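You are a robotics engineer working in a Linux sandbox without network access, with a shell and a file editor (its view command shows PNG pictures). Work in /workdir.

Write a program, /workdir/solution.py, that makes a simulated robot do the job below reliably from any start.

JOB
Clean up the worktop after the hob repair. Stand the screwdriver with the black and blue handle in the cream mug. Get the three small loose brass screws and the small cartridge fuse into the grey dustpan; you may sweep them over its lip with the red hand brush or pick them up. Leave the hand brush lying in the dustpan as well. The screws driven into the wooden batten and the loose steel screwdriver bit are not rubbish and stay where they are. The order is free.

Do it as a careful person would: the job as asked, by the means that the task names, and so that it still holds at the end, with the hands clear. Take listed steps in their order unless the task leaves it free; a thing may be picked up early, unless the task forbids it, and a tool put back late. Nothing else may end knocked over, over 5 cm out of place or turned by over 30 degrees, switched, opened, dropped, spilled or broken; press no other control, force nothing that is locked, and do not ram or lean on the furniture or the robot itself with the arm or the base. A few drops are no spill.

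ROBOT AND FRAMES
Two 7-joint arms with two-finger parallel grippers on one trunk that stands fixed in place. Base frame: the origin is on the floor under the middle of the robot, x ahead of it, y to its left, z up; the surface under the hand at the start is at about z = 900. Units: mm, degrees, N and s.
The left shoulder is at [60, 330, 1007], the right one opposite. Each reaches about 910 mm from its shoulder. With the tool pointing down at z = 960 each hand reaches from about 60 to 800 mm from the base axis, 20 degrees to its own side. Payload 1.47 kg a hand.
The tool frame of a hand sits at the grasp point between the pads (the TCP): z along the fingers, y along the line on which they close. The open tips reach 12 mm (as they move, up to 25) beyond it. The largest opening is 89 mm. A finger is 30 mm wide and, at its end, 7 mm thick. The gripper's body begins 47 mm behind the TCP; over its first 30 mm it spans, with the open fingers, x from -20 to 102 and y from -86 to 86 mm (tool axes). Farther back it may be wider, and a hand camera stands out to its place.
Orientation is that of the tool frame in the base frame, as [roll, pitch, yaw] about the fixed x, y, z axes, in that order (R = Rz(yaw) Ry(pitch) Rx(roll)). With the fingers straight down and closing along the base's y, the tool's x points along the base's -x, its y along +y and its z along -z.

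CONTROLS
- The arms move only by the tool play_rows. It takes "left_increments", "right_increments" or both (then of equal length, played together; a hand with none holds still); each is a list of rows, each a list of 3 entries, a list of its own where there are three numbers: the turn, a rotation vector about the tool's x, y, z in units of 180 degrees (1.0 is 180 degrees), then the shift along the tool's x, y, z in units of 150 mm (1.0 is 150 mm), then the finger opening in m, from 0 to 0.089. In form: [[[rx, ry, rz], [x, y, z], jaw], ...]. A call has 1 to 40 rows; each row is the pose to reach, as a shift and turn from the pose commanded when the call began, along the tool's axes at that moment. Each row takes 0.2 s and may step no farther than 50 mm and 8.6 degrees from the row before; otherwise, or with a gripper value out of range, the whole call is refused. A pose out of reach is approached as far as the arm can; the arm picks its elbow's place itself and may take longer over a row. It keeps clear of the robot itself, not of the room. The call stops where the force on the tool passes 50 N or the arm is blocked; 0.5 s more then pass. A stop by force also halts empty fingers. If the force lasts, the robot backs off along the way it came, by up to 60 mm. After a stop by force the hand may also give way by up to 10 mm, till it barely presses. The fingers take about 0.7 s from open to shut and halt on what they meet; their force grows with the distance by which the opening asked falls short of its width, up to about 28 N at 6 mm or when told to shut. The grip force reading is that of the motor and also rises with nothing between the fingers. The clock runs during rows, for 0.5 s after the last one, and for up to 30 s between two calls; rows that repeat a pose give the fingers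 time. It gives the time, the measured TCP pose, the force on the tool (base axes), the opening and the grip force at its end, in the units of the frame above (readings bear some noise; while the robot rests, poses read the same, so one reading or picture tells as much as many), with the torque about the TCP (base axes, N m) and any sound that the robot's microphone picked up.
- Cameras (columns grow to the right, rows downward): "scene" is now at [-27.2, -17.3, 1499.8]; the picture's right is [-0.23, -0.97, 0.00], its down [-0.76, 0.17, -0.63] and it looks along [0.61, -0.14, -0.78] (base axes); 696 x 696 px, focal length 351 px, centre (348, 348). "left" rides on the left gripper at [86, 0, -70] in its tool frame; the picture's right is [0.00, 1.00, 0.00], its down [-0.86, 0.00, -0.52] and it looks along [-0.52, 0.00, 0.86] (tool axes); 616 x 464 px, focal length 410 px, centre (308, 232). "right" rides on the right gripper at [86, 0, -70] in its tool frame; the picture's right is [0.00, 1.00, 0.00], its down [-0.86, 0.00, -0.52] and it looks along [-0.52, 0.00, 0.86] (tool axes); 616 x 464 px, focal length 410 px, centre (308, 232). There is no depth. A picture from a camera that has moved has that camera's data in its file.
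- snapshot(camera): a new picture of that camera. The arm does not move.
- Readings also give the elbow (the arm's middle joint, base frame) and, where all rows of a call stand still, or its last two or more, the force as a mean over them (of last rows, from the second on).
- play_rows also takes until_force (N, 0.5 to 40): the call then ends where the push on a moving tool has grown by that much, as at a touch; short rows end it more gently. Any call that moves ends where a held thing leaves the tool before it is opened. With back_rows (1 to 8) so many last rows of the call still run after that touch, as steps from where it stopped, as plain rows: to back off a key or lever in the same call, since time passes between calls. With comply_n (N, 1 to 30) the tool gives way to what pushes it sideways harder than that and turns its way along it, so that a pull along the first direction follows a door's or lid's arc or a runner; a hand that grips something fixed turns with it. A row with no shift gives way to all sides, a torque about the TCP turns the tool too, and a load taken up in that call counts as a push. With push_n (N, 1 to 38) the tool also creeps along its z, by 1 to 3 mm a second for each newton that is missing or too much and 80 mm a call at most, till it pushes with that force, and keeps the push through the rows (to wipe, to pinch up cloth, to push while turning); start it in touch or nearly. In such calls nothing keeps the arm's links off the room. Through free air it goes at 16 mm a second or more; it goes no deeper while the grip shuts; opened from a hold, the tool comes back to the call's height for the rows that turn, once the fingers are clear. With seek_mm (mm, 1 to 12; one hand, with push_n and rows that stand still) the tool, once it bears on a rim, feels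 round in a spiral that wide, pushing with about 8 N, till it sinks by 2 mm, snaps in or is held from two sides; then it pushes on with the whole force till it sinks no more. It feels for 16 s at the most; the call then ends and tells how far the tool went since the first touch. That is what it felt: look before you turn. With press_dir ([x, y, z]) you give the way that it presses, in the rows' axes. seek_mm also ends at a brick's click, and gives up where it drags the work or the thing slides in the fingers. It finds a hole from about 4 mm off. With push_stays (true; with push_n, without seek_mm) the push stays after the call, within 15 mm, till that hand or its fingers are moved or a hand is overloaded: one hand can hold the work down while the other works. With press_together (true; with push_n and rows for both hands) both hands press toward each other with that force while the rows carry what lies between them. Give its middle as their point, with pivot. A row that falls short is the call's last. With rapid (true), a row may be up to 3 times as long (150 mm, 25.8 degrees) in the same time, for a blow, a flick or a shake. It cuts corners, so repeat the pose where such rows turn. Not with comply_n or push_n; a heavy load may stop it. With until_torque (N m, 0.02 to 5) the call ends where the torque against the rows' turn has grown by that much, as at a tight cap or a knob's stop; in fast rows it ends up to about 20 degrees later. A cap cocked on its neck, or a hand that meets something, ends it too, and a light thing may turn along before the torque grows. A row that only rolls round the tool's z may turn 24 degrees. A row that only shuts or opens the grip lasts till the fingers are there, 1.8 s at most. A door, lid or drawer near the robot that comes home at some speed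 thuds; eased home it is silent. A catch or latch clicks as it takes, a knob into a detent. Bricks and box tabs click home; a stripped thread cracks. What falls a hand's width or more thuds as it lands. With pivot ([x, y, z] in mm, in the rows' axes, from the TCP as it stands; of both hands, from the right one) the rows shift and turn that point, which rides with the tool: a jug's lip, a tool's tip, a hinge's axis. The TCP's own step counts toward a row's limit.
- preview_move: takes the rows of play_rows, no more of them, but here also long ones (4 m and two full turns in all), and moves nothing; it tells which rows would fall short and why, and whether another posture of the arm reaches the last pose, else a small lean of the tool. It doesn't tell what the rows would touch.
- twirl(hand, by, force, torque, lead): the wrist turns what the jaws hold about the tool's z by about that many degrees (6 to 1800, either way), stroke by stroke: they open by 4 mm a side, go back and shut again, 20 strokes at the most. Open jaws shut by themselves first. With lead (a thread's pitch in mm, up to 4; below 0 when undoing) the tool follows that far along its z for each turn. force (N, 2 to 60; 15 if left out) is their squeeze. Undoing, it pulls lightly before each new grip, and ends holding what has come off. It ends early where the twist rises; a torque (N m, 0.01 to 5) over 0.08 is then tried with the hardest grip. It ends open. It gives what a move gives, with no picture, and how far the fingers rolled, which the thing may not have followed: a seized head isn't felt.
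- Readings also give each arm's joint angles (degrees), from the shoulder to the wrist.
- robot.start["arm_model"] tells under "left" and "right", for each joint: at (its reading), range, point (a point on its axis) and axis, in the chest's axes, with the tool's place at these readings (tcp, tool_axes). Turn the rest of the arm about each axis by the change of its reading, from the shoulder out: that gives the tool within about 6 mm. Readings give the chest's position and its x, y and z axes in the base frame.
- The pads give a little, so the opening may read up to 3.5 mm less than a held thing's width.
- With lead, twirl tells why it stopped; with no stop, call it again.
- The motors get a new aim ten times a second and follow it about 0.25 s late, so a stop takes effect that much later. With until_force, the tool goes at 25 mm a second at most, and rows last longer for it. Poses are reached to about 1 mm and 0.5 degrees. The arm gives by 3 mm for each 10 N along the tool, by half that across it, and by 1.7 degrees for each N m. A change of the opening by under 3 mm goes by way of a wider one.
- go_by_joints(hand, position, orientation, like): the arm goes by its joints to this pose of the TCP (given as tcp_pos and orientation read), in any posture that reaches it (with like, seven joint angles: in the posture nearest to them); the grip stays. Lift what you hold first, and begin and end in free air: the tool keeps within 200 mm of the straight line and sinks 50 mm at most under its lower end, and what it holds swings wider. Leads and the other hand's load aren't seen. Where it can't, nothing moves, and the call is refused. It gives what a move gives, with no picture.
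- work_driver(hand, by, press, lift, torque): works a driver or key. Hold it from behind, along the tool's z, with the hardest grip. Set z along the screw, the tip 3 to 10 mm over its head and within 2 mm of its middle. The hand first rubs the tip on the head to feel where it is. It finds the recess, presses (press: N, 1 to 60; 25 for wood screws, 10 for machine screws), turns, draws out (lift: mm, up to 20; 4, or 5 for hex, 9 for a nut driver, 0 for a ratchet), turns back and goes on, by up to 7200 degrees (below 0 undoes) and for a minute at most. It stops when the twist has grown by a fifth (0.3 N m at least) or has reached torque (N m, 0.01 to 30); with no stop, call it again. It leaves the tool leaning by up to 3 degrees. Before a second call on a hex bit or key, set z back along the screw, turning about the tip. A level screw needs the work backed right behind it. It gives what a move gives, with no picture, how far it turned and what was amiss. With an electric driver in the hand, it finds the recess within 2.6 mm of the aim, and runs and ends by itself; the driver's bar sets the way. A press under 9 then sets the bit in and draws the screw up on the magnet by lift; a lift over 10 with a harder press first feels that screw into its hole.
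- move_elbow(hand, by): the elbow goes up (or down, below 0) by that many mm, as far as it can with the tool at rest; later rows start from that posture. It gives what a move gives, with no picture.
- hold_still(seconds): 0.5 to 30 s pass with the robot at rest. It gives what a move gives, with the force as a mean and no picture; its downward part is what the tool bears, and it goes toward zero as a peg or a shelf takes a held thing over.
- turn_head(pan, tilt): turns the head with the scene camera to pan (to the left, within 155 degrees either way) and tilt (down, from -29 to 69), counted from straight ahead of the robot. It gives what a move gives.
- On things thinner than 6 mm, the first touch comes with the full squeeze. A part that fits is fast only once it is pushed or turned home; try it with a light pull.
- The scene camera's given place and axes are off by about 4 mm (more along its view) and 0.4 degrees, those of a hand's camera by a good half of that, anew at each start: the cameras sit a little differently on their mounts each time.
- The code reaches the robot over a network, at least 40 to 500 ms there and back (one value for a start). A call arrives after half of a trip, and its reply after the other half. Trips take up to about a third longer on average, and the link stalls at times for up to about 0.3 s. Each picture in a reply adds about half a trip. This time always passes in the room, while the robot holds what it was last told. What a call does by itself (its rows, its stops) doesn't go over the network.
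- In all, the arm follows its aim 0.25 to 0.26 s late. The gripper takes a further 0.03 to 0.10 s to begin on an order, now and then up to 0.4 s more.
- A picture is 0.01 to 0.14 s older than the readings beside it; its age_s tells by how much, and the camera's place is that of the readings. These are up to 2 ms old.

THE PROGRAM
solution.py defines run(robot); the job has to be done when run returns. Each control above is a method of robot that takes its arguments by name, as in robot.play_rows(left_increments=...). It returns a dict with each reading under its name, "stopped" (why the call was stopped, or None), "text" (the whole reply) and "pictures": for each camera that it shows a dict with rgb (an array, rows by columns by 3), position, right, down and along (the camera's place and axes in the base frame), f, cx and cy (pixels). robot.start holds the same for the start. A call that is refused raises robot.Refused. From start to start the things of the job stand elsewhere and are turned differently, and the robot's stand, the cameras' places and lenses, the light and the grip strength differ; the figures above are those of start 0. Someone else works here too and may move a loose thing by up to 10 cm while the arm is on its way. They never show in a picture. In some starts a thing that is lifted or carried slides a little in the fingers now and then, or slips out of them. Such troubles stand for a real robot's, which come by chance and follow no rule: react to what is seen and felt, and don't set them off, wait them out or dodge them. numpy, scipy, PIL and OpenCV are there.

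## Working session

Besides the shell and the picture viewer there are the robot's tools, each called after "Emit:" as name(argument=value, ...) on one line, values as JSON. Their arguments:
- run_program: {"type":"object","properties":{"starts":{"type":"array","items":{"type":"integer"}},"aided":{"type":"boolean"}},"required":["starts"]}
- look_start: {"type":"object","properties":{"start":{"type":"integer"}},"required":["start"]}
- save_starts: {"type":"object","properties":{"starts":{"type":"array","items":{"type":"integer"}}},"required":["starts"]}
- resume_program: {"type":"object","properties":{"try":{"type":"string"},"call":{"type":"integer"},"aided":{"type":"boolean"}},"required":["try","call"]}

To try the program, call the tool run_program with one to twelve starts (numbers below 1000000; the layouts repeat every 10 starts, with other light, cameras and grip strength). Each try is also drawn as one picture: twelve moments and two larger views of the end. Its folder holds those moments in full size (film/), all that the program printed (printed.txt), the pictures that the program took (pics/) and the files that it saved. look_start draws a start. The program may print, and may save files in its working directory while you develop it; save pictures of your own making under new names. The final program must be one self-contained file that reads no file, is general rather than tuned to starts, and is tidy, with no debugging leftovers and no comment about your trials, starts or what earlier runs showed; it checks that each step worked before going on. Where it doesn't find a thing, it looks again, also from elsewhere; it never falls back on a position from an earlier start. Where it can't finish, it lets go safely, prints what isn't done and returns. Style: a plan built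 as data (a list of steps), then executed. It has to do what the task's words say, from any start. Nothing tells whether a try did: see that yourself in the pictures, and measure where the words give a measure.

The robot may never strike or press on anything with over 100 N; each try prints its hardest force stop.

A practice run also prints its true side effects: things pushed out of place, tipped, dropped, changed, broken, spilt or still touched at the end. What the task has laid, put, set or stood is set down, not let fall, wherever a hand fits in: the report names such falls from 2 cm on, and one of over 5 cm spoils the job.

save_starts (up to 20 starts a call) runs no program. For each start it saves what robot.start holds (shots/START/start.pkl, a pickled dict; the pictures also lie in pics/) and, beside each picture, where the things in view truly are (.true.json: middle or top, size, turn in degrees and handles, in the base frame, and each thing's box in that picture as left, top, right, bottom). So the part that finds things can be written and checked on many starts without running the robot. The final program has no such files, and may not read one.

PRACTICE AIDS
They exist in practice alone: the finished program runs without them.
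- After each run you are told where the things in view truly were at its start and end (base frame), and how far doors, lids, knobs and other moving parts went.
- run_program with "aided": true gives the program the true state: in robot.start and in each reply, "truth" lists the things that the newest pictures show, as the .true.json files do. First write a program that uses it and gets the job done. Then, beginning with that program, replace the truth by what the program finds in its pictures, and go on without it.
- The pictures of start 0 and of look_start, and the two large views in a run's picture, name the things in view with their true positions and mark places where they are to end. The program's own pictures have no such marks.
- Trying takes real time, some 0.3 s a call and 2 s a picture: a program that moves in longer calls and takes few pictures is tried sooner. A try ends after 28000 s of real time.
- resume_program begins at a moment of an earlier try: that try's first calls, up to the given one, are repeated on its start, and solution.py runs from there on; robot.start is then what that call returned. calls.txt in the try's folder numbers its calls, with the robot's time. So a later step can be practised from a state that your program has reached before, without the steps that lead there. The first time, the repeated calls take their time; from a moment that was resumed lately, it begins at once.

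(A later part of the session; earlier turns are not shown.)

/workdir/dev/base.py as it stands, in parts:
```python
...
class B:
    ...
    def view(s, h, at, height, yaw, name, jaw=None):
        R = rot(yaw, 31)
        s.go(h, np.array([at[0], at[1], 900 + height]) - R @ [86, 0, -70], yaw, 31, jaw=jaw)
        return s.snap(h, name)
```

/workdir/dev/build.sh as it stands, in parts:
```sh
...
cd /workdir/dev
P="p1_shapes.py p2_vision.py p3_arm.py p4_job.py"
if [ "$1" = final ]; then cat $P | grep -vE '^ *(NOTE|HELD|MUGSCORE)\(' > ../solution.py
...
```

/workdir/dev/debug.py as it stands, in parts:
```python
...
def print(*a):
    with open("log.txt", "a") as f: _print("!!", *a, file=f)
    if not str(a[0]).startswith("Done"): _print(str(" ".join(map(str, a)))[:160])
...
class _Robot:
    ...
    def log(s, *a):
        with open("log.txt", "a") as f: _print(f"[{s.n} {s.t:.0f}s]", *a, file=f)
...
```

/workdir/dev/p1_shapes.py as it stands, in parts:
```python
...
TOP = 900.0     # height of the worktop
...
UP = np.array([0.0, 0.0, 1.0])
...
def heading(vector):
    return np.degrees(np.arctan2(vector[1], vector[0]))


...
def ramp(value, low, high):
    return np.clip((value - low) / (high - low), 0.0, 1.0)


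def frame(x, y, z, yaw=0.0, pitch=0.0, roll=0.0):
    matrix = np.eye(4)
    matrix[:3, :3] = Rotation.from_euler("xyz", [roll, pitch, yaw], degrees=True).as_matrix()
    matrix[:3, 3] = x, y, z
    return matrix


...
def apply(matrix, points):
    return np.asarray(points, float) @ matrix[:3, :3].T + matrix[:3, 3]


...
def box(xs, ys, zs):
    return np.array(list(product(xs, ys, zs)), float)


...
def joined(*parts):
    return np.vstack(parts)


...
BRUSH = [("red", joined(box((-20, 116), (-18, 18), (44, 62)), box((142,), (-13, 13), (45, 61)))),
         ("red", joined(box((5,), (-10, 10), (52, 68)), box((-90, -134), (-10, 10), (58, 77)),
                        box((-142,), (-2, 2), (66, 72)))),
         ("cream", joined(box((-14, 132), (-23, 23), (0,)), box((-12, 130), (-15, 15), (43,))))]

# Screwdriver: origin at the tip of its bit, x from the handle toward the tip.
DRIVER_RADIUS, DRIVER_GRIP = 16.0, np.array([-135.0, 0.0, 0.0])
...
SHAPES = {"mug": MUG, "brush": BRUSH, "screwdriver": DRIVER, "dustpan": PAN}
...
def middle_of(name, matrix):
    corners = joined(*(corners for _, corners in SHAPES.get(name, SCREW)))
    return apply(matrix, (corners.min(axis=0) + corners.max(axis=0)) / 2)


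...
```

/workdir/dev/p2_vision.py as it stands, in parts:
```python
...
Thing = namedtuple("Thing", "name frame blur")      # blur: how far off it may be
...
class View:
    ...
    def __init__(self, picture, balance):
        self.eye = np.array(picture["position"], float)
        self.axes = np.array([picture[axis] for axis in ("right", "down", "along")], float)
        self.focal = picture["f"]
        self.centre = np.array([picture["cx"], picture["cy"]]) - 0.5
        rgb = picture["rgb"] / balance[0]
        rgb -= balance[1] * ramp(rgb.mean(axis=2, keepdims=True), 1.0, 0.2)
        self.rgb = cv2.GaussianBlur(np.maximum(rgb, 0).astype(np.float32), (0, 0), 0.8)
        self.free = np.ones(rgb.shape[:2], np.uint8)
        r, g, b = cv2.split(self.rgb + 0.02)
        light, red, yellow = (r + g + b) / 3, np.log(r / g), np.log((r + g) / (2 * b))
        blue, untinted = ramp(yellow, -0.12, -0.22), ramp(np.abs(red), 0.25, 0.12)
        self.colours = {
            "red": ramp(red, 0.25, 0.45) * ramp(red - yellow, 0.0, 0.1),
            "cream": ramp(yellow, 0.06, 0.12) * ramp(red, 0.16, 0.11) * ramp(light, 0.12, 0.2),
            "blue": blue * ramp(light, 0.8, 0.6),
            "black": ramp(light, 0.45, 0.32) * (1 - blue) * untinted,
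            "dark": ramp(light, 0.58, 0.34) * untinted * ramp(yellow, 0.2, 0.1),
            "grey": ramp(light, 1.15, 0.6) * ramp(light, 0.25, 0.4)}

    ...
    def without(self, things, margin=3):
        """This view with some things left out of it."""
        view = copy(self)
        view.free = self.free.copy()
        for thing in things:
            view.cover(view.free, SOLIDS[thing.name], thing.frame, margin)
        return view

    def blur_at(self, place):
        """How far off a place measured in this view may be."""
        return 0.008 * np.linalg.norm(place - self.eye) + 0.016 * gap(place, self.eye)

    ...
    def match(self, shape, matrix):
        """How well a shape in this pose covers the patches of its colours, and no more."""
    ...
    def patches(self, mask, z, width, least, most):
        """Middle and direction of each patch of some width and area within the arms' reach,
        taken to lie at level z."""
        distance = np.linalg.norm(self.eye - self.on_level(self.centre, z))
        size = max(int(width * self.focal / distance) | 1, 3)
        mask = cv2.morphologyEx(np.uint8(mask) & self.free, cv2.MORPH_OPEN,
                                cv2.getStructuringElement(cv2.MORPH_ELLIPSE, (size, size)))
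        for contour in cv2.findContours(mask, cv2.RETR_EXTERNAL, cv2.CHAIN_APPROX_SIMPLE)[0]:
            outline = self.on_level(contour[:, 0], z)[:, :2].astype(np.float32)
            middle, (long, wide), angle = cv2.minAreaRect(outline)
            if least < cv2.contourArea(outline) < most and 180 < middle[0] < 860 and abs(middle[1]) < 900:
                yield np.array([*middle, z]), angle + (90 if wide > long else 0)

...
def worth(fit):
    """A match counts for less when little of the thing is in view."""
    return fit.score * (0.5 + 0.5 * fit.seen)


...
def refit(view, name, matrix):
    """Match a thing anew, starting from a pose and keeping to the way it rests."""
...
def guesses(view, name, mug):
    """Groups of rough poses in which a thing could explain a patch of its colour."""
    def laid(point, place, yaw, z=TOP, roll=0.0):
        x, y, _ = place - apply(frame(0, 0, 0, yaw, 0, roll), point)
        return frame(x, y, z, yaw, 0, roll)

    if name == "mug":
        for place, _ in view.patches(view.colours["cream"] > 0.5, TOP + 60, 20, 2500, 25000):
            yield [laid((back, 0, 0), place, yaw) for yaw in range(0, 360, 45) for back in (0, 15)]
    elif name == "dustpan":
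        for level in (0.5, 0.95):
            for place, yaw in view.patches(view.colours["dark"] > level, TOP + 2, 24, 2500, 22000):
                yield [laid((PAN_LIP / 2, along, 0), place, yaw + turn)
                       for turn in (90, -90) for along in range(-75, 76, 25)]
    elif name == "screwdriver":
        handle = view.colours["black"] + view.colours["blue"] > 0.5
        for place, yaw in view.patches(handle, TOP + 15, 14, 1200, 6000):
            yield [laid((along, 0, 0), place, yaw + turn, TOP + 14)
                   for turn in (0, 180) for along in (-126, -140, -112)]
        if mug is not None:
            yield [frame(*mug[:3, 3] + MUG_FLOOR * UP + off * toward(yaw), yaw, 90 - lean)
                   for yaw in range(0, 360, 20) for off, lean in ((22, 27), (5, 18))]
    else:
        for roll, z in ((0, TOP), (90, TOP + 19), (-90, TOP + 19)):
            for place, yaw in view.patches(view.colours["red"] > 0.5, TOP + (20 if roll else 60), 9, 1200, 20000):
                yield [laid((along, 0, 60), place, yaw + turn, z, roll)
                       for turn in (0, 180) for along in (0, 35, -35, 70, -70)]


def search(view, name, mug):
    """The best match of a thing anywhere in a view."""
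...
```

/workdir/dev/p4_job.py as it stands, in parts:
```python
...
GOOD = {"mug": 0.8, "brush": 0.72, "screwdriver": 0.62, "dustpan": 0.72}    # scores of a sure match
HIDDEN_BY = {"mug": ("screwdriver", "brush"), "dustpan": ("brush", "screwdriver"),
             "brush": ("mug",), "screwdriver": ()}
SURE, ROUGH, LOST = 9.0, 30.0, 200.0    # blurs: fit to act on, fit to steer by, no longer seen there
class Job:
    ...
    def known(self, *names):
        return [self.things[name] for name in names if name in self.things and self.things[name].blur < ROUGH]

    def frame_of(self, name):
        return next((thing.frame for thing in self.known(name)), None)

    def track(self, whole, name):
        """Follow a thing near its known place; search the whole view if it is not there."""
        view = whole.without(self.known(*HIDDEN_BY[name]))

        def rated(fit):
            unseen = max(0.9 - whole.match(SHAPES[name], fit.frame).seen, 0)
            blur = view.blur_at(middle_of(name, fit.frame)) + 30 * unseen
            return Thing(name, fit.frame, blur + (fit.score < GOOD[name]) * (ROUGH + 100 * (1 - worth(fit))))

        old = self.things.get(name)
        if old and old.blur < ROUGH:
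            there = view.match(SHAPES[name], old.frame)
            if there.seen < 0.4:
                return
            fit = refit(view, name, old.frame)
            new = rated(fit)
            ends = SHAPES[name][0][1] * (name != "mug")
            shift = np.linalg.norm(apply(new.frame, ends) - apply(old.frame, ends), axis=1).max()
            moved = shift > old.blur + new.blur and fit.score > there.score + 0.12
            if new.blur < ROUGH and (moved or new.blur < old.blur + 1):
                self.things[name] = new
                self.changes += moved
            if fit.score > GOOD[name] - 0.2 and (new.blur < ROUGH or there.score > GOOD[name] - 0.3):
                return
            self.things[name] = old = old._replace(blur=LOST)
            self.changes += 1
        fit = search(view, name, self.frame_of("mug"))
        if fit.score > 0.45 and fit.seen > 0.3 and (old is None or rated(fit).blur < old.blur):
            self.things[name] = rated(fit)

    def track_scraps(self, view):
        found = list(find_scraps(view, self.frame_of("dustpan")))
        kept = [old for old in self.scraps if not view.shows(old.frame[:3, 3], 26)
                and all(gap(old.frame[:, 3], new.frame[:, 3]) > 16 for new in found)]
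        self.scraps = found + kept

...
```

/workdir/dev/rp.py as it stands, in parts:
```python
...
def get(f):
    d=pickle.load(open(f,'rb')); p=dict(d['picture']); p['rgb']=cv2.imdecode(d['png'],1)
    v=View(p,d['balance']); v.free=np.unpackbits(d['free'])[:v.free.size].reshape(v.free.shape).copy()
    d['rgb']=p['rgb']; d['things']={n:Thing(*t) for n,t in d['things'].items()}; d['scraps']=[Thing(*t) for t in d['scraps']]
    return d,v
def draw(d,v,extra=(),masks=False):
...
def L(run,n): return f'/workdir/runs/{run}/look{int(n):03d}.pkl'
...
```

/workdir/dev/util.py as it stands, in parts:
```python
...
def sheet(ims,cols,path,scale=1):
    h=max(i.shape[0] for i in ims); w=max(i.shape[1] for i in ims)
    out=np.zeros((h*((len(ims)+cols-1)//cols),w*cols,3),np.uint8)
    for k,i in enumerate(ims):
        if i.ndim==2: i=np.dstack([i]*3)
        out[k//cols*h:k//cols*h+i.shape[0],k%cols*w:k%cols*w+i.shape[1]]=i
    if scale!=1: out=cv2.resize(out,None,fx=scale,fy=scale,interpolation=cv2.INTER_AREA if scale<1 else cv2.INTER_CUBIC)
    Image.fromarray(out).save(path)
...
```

View /workdir/dev/v.png

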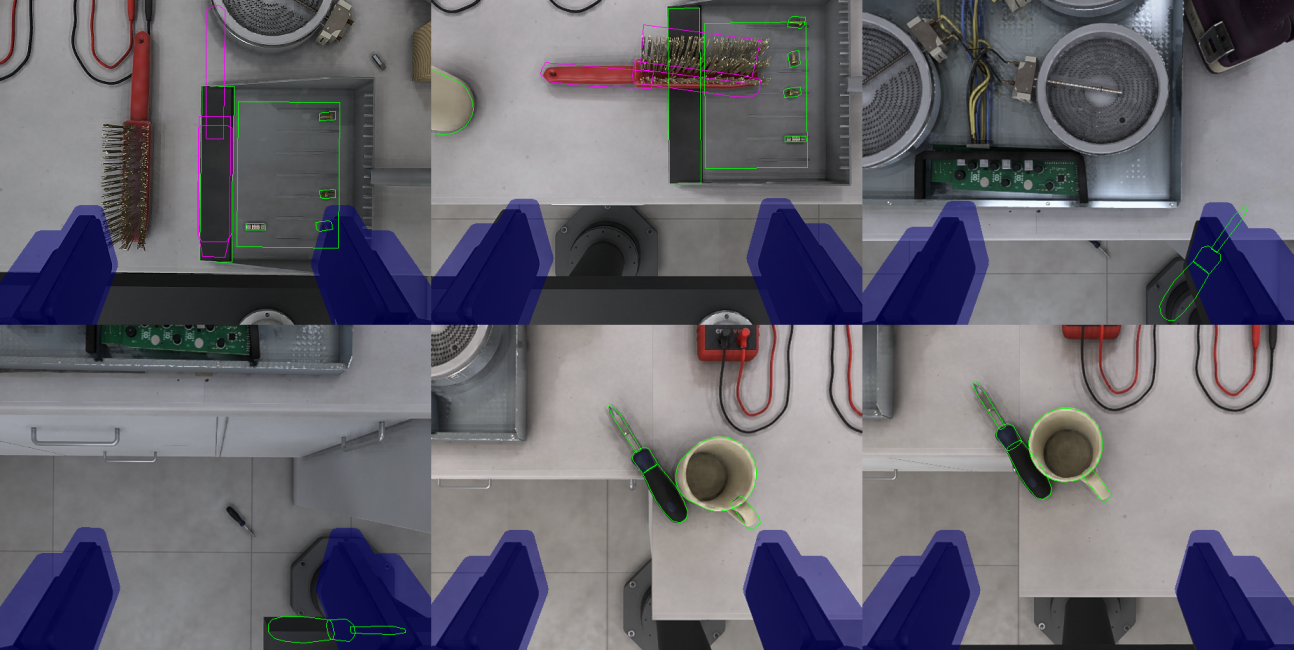

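```bash
cd /workdir/dev && python3 - <<'EOF'
def sub(f,a,b):
    s=open(f).read(); assert s.count(a)==1,(f,a,s.count(a)); open(f,'w').write(s.replace(a,b))
sub('p1_shapes.py','''         ("cream", joined(box((-14, 132)''','''         ("warm", joined(box((-14, 132)''')
sub('p1_shapes.py','''# Screwdriver: origin''','''# The ways in which it can rest, as its origin's height, its pitch and its roll: on the
# bristles, on either side, on its back.
BRUSH_RESTS = [(0, 0, 0), (19, 0, 90), (19, 0, -90), (70, 3.3, 180)]

# Screwdriver: origin''')
sub('p2_vision.py','''            "blue": blue *''','''            "warm": ramp(cv2.blur(np.log(r / b), (5, 5)), 0.06, 0.16),
            "blue": blue *''')
sub('p2_vision.py','''    def laid(point, place, yaw, z=TOP, roll=0.0):
        x, y, _ = place - apply(frame(0, 0, 0, yaw, 0, roll), point)
        return frame(x, y, z, yaw, 0, roll)
''','''    def laid(point, place, yaw, height=0.0, *angles):
        x, y, _ = place - apply(frame(0, 0, 0, yaw, *angles), point)
        return frame(x, y, TOP + height, yaw, *angles)
''')
sub('p2_vision.py','yaw + turn, TOP + 14)','yaw + turn, 14)')
sub('p2_vision.py','''        for roll, z in ((0, TOP), (90, TOP + 19), (-90, TOP + 19)):
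            for place, yaw in view.patches(view.colours["red"] > 0.5, TOP + (20 if roll else 60), 9, 1200, 20000):
                yield [laid((along, 0, 60), place, yaw + turn, z, roll)
                       for turn in (0, 180) for along in (0, 35, -35, 70, -70)]''','''        for rest in BRUSH_RESTS:
            level = laid((0, 0, 0), UP, 0, *rest)[2] @ (0, 0, 60, 1)
            for place, yaw in view.patches(view.colours["red"] > 0.5, level, 9, 1200, 20000):
                yield [laid((along, 0, 60), place, yaw + turn, *rest)
                       for turn in (0, 180) for along in (0, 35, -35, 70, -70)]''')
sub('p2_vision.py','180 < middle[0] < 860','260 < middle[0] < 860')
EOF
cat > t10.py <<'EOF'
from rp import *
ims=[]
for a in sys.argv[1:]:
    run,ns=a.split(':')
    for n in ns.split(','):
        d,v=get(L(run,n)); out=[]
        for g in guesses(v,'brush',None):
            r=max((v.match(BRUSH,m) for m in g),key=worth)
            if r.score>.3:
                f=refit(v,'brush',r.frame); out.append(f"roll{Rotation.from_matrix(f.frame[:3,:3]).as_euler('xyz',degrees=True)[0]:.0f} {r.score:.2f}>{f.score:.2f}/{f.seen:.1f}")
        f=search(v,'brush',None); t=[t for t in d['truth'] or [] if t['name']=='hand brush']
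        print(run[4:],n,out,f.frame is not None and (middle_of('brush',f.frame).round(),round(heading(f.frame[:,0]))),t and (t[0].get('centre'),t[0].get('yaw'),t[0].get('tilt')))
        d['things']={};d['scraps']=[]
        im=draw(d,v,[Thing('brush',f.frame,0)] if f.frame is not None else [])
        ims.append(im)
sheet(ims,3,'v.png',.7)
EOF
python3 t10.py 013_start202:129,131 013_start203:132 013_start205:132,152 012_start200:172,195 012_start201:133 010_start888:96
```

```text
start202 129 ['roll0 0.37>0.44/0.5', 'roll90 0.36>0.40/0.7', 'roll-90 0.40>0.57/1.0', 'roll180 0.71>0.74/1.0'] (array([ 436., -125.,  932.]), 179) ([439.0, -124.0, 932.0], 178.0, 176)
start202 131 ['roll0 0.31>0.50/0.4', 'roll90 0.35>0.41/0.9', 'roll-90 0.46>0.68/0.7', 'roll180 0.66>0.72/0.8'] (array([ 437., -124.,  932.]), 179) ([439.0, -124.0, 932.0], 178.0, 176)
start203 132 ['roll90 0.46>0.65/1.0', 'roll180 0.74>0.89/1.0'] (array([ 528., -184.,  932.]), -90) ([524.0, -184.0, 933.0], -90.0, 177)
start205 132 ['roll0 0.52>0.57/0.9', 'roll90 0.70>0.84/1.0', 'roll-90 0.61>0.77/0.7', 'roll-180 0.52>0.65/1.0'] (array([ 459., -271.,  919.]), 171) ([461.0, -272.0, 918.0], 173.0, 90)
start205 152 ['roll0 0.57>0.57/1.0', 'roll90 0.69>0.93/1.0', 'roll-90 0.53>0.70/1.0', 'roll-180 0.70>0.79/1.0'] (array([ 547., -402.,  919.]), 179) ([548.0, -403.0, 932.0], 179.0, 89)
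start200 172 ['roll0 0.52>0.52/1.0', 'roll90 0.51>0.65/1.0', 'roll-90 0.72>0.91/1.0', 'roll180 0.58>0.77/1.0'] (array([380., -51., 919.]), -77) ([381.0, -51.0, 918.0], -78.0, 90)
start200 195 ['roll0 0.59>0.64/1.0', 'roll90 0.53>0.65/1.0', 'roll-90 0.72>0.92/1.0', 'roll180 0.72>0.82/1.0'] (array([ 480., -341.,  919.]), -163) ([481.0, -345.0, 928.0], -163.0, 77)
start201 133 ['roll0 0.91>0.92/1.0', 'roll90 0.43>0.65/1.0', 'roll-90 0.35>0.58/1.0', 'roll180 0.78>0.82/1.0'] (array([363.,  59., 938.]), 86) ([362.0, 61.0, 939.0], 86.0, 0)
start888 96 ['roll0 0.94>0.95/1.0', 'roll90 0.31>0.54/1.0', 'roll-90 0.40>0.65/1.0', 'roll-180 0.77>0.84/1.0'] (array([374.,  -2., 938.]), -92) ([373.0, -2.0, 939.0], -92.0, 0)
```

View /workdir/dev/v.png

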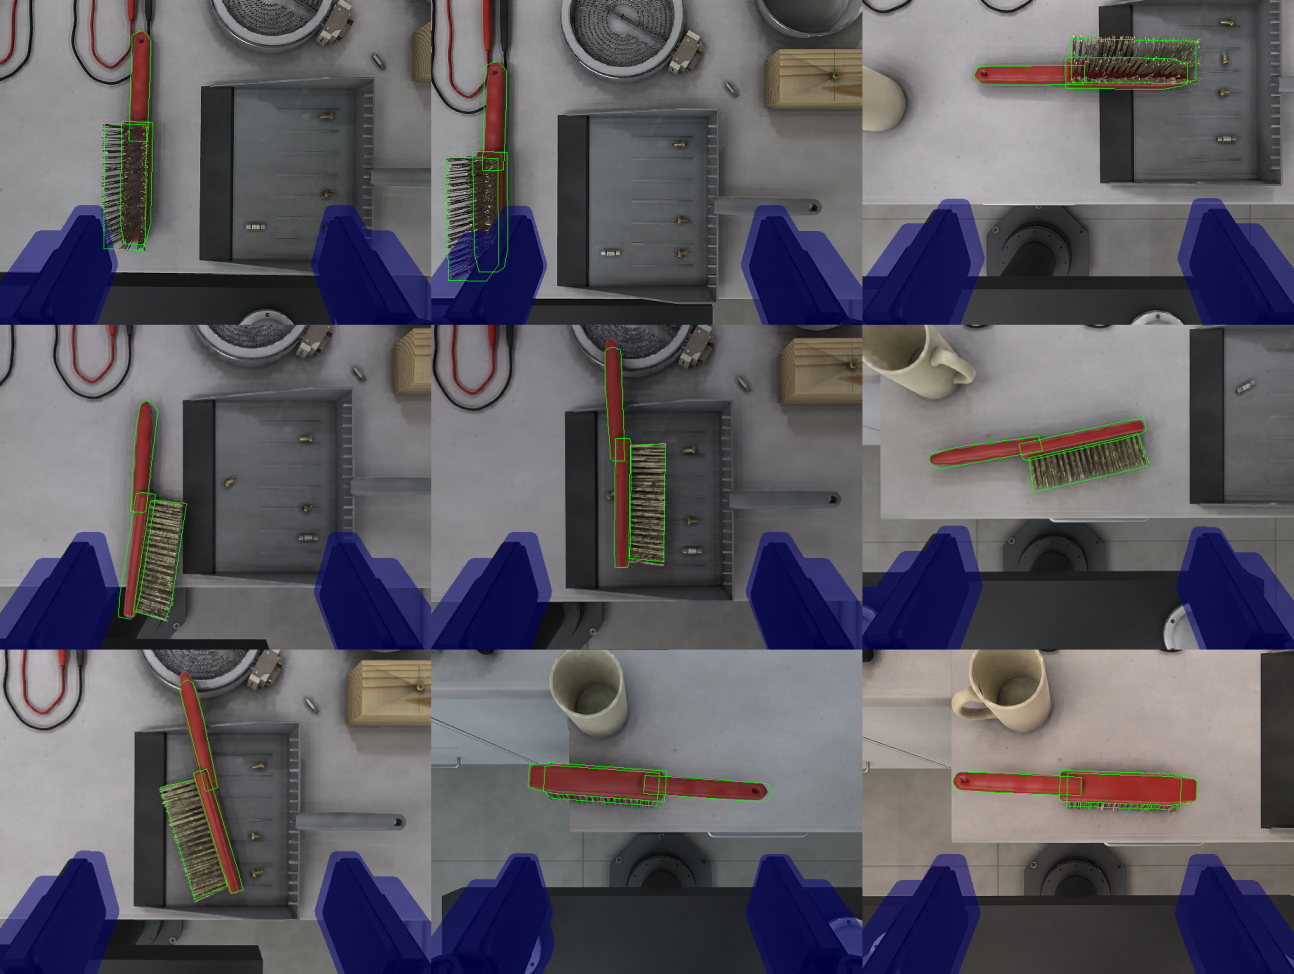

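```bash
cd /workdir/dev && python3 - <<'EOF'
def sub(f,a,b):
    s=open(f).read(); assert s.count(a)==1,(f,a,s.count(a)); open(f,'w').write(s.replace(a,b))
sub('p1_shapes.py','("warm", joined','("tufts", joined')
sub('p2_vision.py','''            "warm": ramp(cv2.blur(np.log(r / b), (5, 5)), 0.06, 0.16),
''','''            "tufts": ramp(cv2.blur(red / 2 + yellow, (5, 5)), 0.06, 0.16) * ramp(cv2.blur(red, (5, 5)), 0.9, 0.6),
''')
s=open('p4_job.py').read()
a=s.index('    def track(self'); b=s.index('    def track_scraps')
s=s[:a]+'''    def track(self, whole, name):
        """Follow a thing near its known place; search the whole view if it is not there."""
        view, shape = whole.without(self.known(*HIDDEN_BY[name])), SHAPES[name]

        def rated(fit):
            if fit.score < 0.45 or fit.seen < 0.3:
                return Thing(name, fit.frame, np.inf)
            unseen = max(0.9 - whole.match(shape, fit.frame).seen, 0)
            blur = view.blur_at(middle_of(name, fit.frame)) + 30 * unseen
            return Thing(name, fit.frame, blur + (fit.score < GOOD[name]) * (ROUGH + 100 * (1 - worth(fit))))

        old = self.things.get(name, Thing(name, None, np.inf))
        there = view.match(shape, old.frame) if old.blur < ROUGH else None
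        if there and there.seen < 0.4:
            return
        fit = refit(view, name, old.frame) if there else None
        if fit is None or rated(fit).blur > ROUGH:
            fit = search(view, name, self.frame_of("mug"))
        new = rated(fit)
        if there and new.blur < ROUGH:
            ends = shape[0][1] * (name != "mug")
            shift = np.linalg.norm(apply(new.frame, ends) - apply(old.frame, ends), axis=1).max()
            moved = shift > old.blur + new.blur
            if fit.score > there.score + 0.12 if moved else new.blur < old.blur + 1:
                self.things[name] = new
                self.changes += moved
        elif there and there.score < GOOD[name] - 0.3:
            self.things[name] = new if new.blur < LOST else old._replace(blur=LOST)
            self.changes += 1
        elif new.blur < old.blur:
            self.things[name] = new

'''+s[b:]
open('p4_job.py.new','w').write(s)
EOF
python3 t10.py 013_start202:129,131 013_start203:132 013_start205:132,152 012_start200:172,195 012_start201:133,3 010_start888:96,3 | cut -c1-140
```

```text
start202 129 ['roll0 0.37>0.43/0.5', 'roll90 0.34>0.37/0.7', 'roll-90 0.40>0.57/1.0', 'roll180 0.70>0.74/1.0'] (array([ 435., -125.,  932.])
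start202 131 ['roll0 0.31>0.50/0.4', 'roll-90 0.46>0.68/0.7', 'roll180 0.65>0.72/0.8'] (array([ 437., -123.,  932.]), 178) ([439.0, -124.0, 
start203 132 ['roll90 0.46>0.64/1.0', 'roll180 0.71>0.86/1.0'] (array([ 529., -185.,  932.]), -90) ([524.0, -184.0, 933.0], -90.0, 177)
start205 132 ['roll0 0.52>0.57/0.9', 'roll90 0.70>0.84/1.0', 'roll-90 0.61>0.76/0.7', 'roll180 0.38>0.58/1.0'] (array([ 459., -271.,  919.])
start205 152 ['roll0 0.57>0.57/1.0', 'roll90 0.69>0.93/1.0', 'roll-90 0.53>0.70/1.0', 'roll-180 0.54>0.68/1.0'] (array([ 547., -402.,  919.]
start200 172 ['roll0 0.52>0.52/1.0', 'roll90 0.51>0.65/1.0', 'roll-90 0.72>0.91/1.0', 'roll-180 0.44>0.67/1.0'] (array([380., -51., 919.]), 
start200 195 ['roll0 0.59>0.64/1.0', 'roll90 0.53>0.71/1.0', 'roll-90 0.72>0.92/1.0', 'roll180 0.56>0.68/1.0'] (array([ 480., -341.,  919.])
start201 133 ['roll0 0.91>0.92/1.0', 'roll90 0.43>0.50/1.0', 'roll-90 0.33>0.43/1.0', 'roll180 0.45>0.52/1.0'] (array([363.,  59., 938.]), 8Traceback (most recent call last):
  File "/workdir/dev/t10.py", line 6, in <module>
    d,v=get(L(run,n)); out=[]
        ~~~^^^^^^^^^^
  File "/workdir/dev/rp.py", line 9, in get
    d=pickle.load(open(f,'rb')); p=dict(d['picture']); p['rgb']=cv2.imdecode(d['png'],1)
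                  ~~~~^^^^^^^^
FileNotFoundError: [Errno 2] No such file or directory: '/workdir/runs/012_start201/look003.pkl'
```

```bash
cd /workdir; ls; ls dev; cat dev/build.sh; wc -l dev/p*.py; diff dev/p4_job.py dev/p4_job.py.new
```

```text
dev
pics
runs
shots
solution.py
start0
base.py
build.sh
debug.py
ends.py
faults.py
feat.pkl
lg.sh
moved.py
p1_shapes.py
p2_vision.py
p3_arm.py
p4_job.py
p4_job.py.new
plans.txt
rp.py
scenes0.png
scenes4.png
scenes8.png
t1.py
t10.py
t2.py
t3.py
t4.py
t5.py
t6.py
t7.py
t8.py
t9.py
t_show.py
t_small.py
t_vis.py
util.py
v.png
v2.png
#!/bin/bash
cd /workdir/dev
P="p1_shapes.py p2_vision.py p3_arm.py p4_job.py"
if [ "$1" = final ]; then cat $P | grep -vE '^ *(NOTE|HELD|MUGSCORE)\(' > ../solution.py
elif [ "$1" = faults ]; then cat $P debug.py faults.py > ../solution.py
else cat $P debug.py > ../solution.py; fi
python3 -c "import sys; sys.path.insert(0,'/workdir'); import solution"; wc -l ../solution.py
  241 dev/p1_shapes.py
  277 dev/p2_vision.py
  140 dev/p3_arm.py
  488 dev/p4_job.py
 1146 total
144c144
<         view = whole.without(self.known(*HIDDEN_BY[name]))
---
>         view, shape = whole.without(self.known(*HIDDEN_BY[name])), SHAPES[name]
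147c147,149
<             unseen = max(0.9 - whole.match(SHAPES[name], fit.frame).seen, 0)
---
>             if fit.score < 0.45 or fit.seen < 0.3:
>                 return Thing(name, fit.frame, np.inf)
>             unseen = max(0.9 - whole.match(shape, fit.frame).seen, 0)
151,158c153,162
<         old = self.things.get(name)
<         if old and old.blur < ROUGH:
<             there = view.match(SHAPES[name], old.frame)
<             if there.seen < 0.4:
<                 return
<             fit = refit(view, name, old.frame)
<             new = rated(fit)
<             ends = SHAPES[name][0][1] * (name != "mug")
---
>         old = self.things.get(name, Thing(name, None, np.inf))
>         there = view.match(shape, old.frame) if old.blur < ROUGH else None
>         if there and there.seen < 0.4:
>             return
>         fit = refit(view, name, old.frame) if there else None
>         if fit is None or rated(fit).blur > ROUGH:
>             fit = search(view, name, self.frame_of("mug"))
>         new = rated(fit)
>         if there and new.blur < ROUGH:
>             ends = shape[0][1] * (name != "mug")
160,161c164,165
<             moved = shift > old.blur + new.blur and fit.score > there.score + 0.12
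<             if new.blur < ROUGH and (moved or new.blur < old.blur + 1):
---
>             moved = shift > old.blur + new.blur
>             if fit.score > there.score + 0.12 if moved else new.blur < old.blur + 1:
164,166c168,169
<             if fit.score > GOOD[name] - 0.2 and (new.blur < ROUGH or there.score > GOOD[name] - 0.3):
<                 return
<             self.things[name] = old = old._replace(blur=LOST)
---
>         elif there and there.score < GOOD[name] - 0.3:
>             self.things[name] = new if new.blur < LOST else old._replace(blur=LOST)
168,170c171,172
<         fit = search(view, name, self.frame_of("mug"))
<         if fit.score > 0.45 and fit.seen > 0.3 and (old is None or rated(fit).blur < old.blur):
<             self.things[name] = rated(fit)
---
>         elif new.blur < old.blur:
>             self.things[name] = new
```

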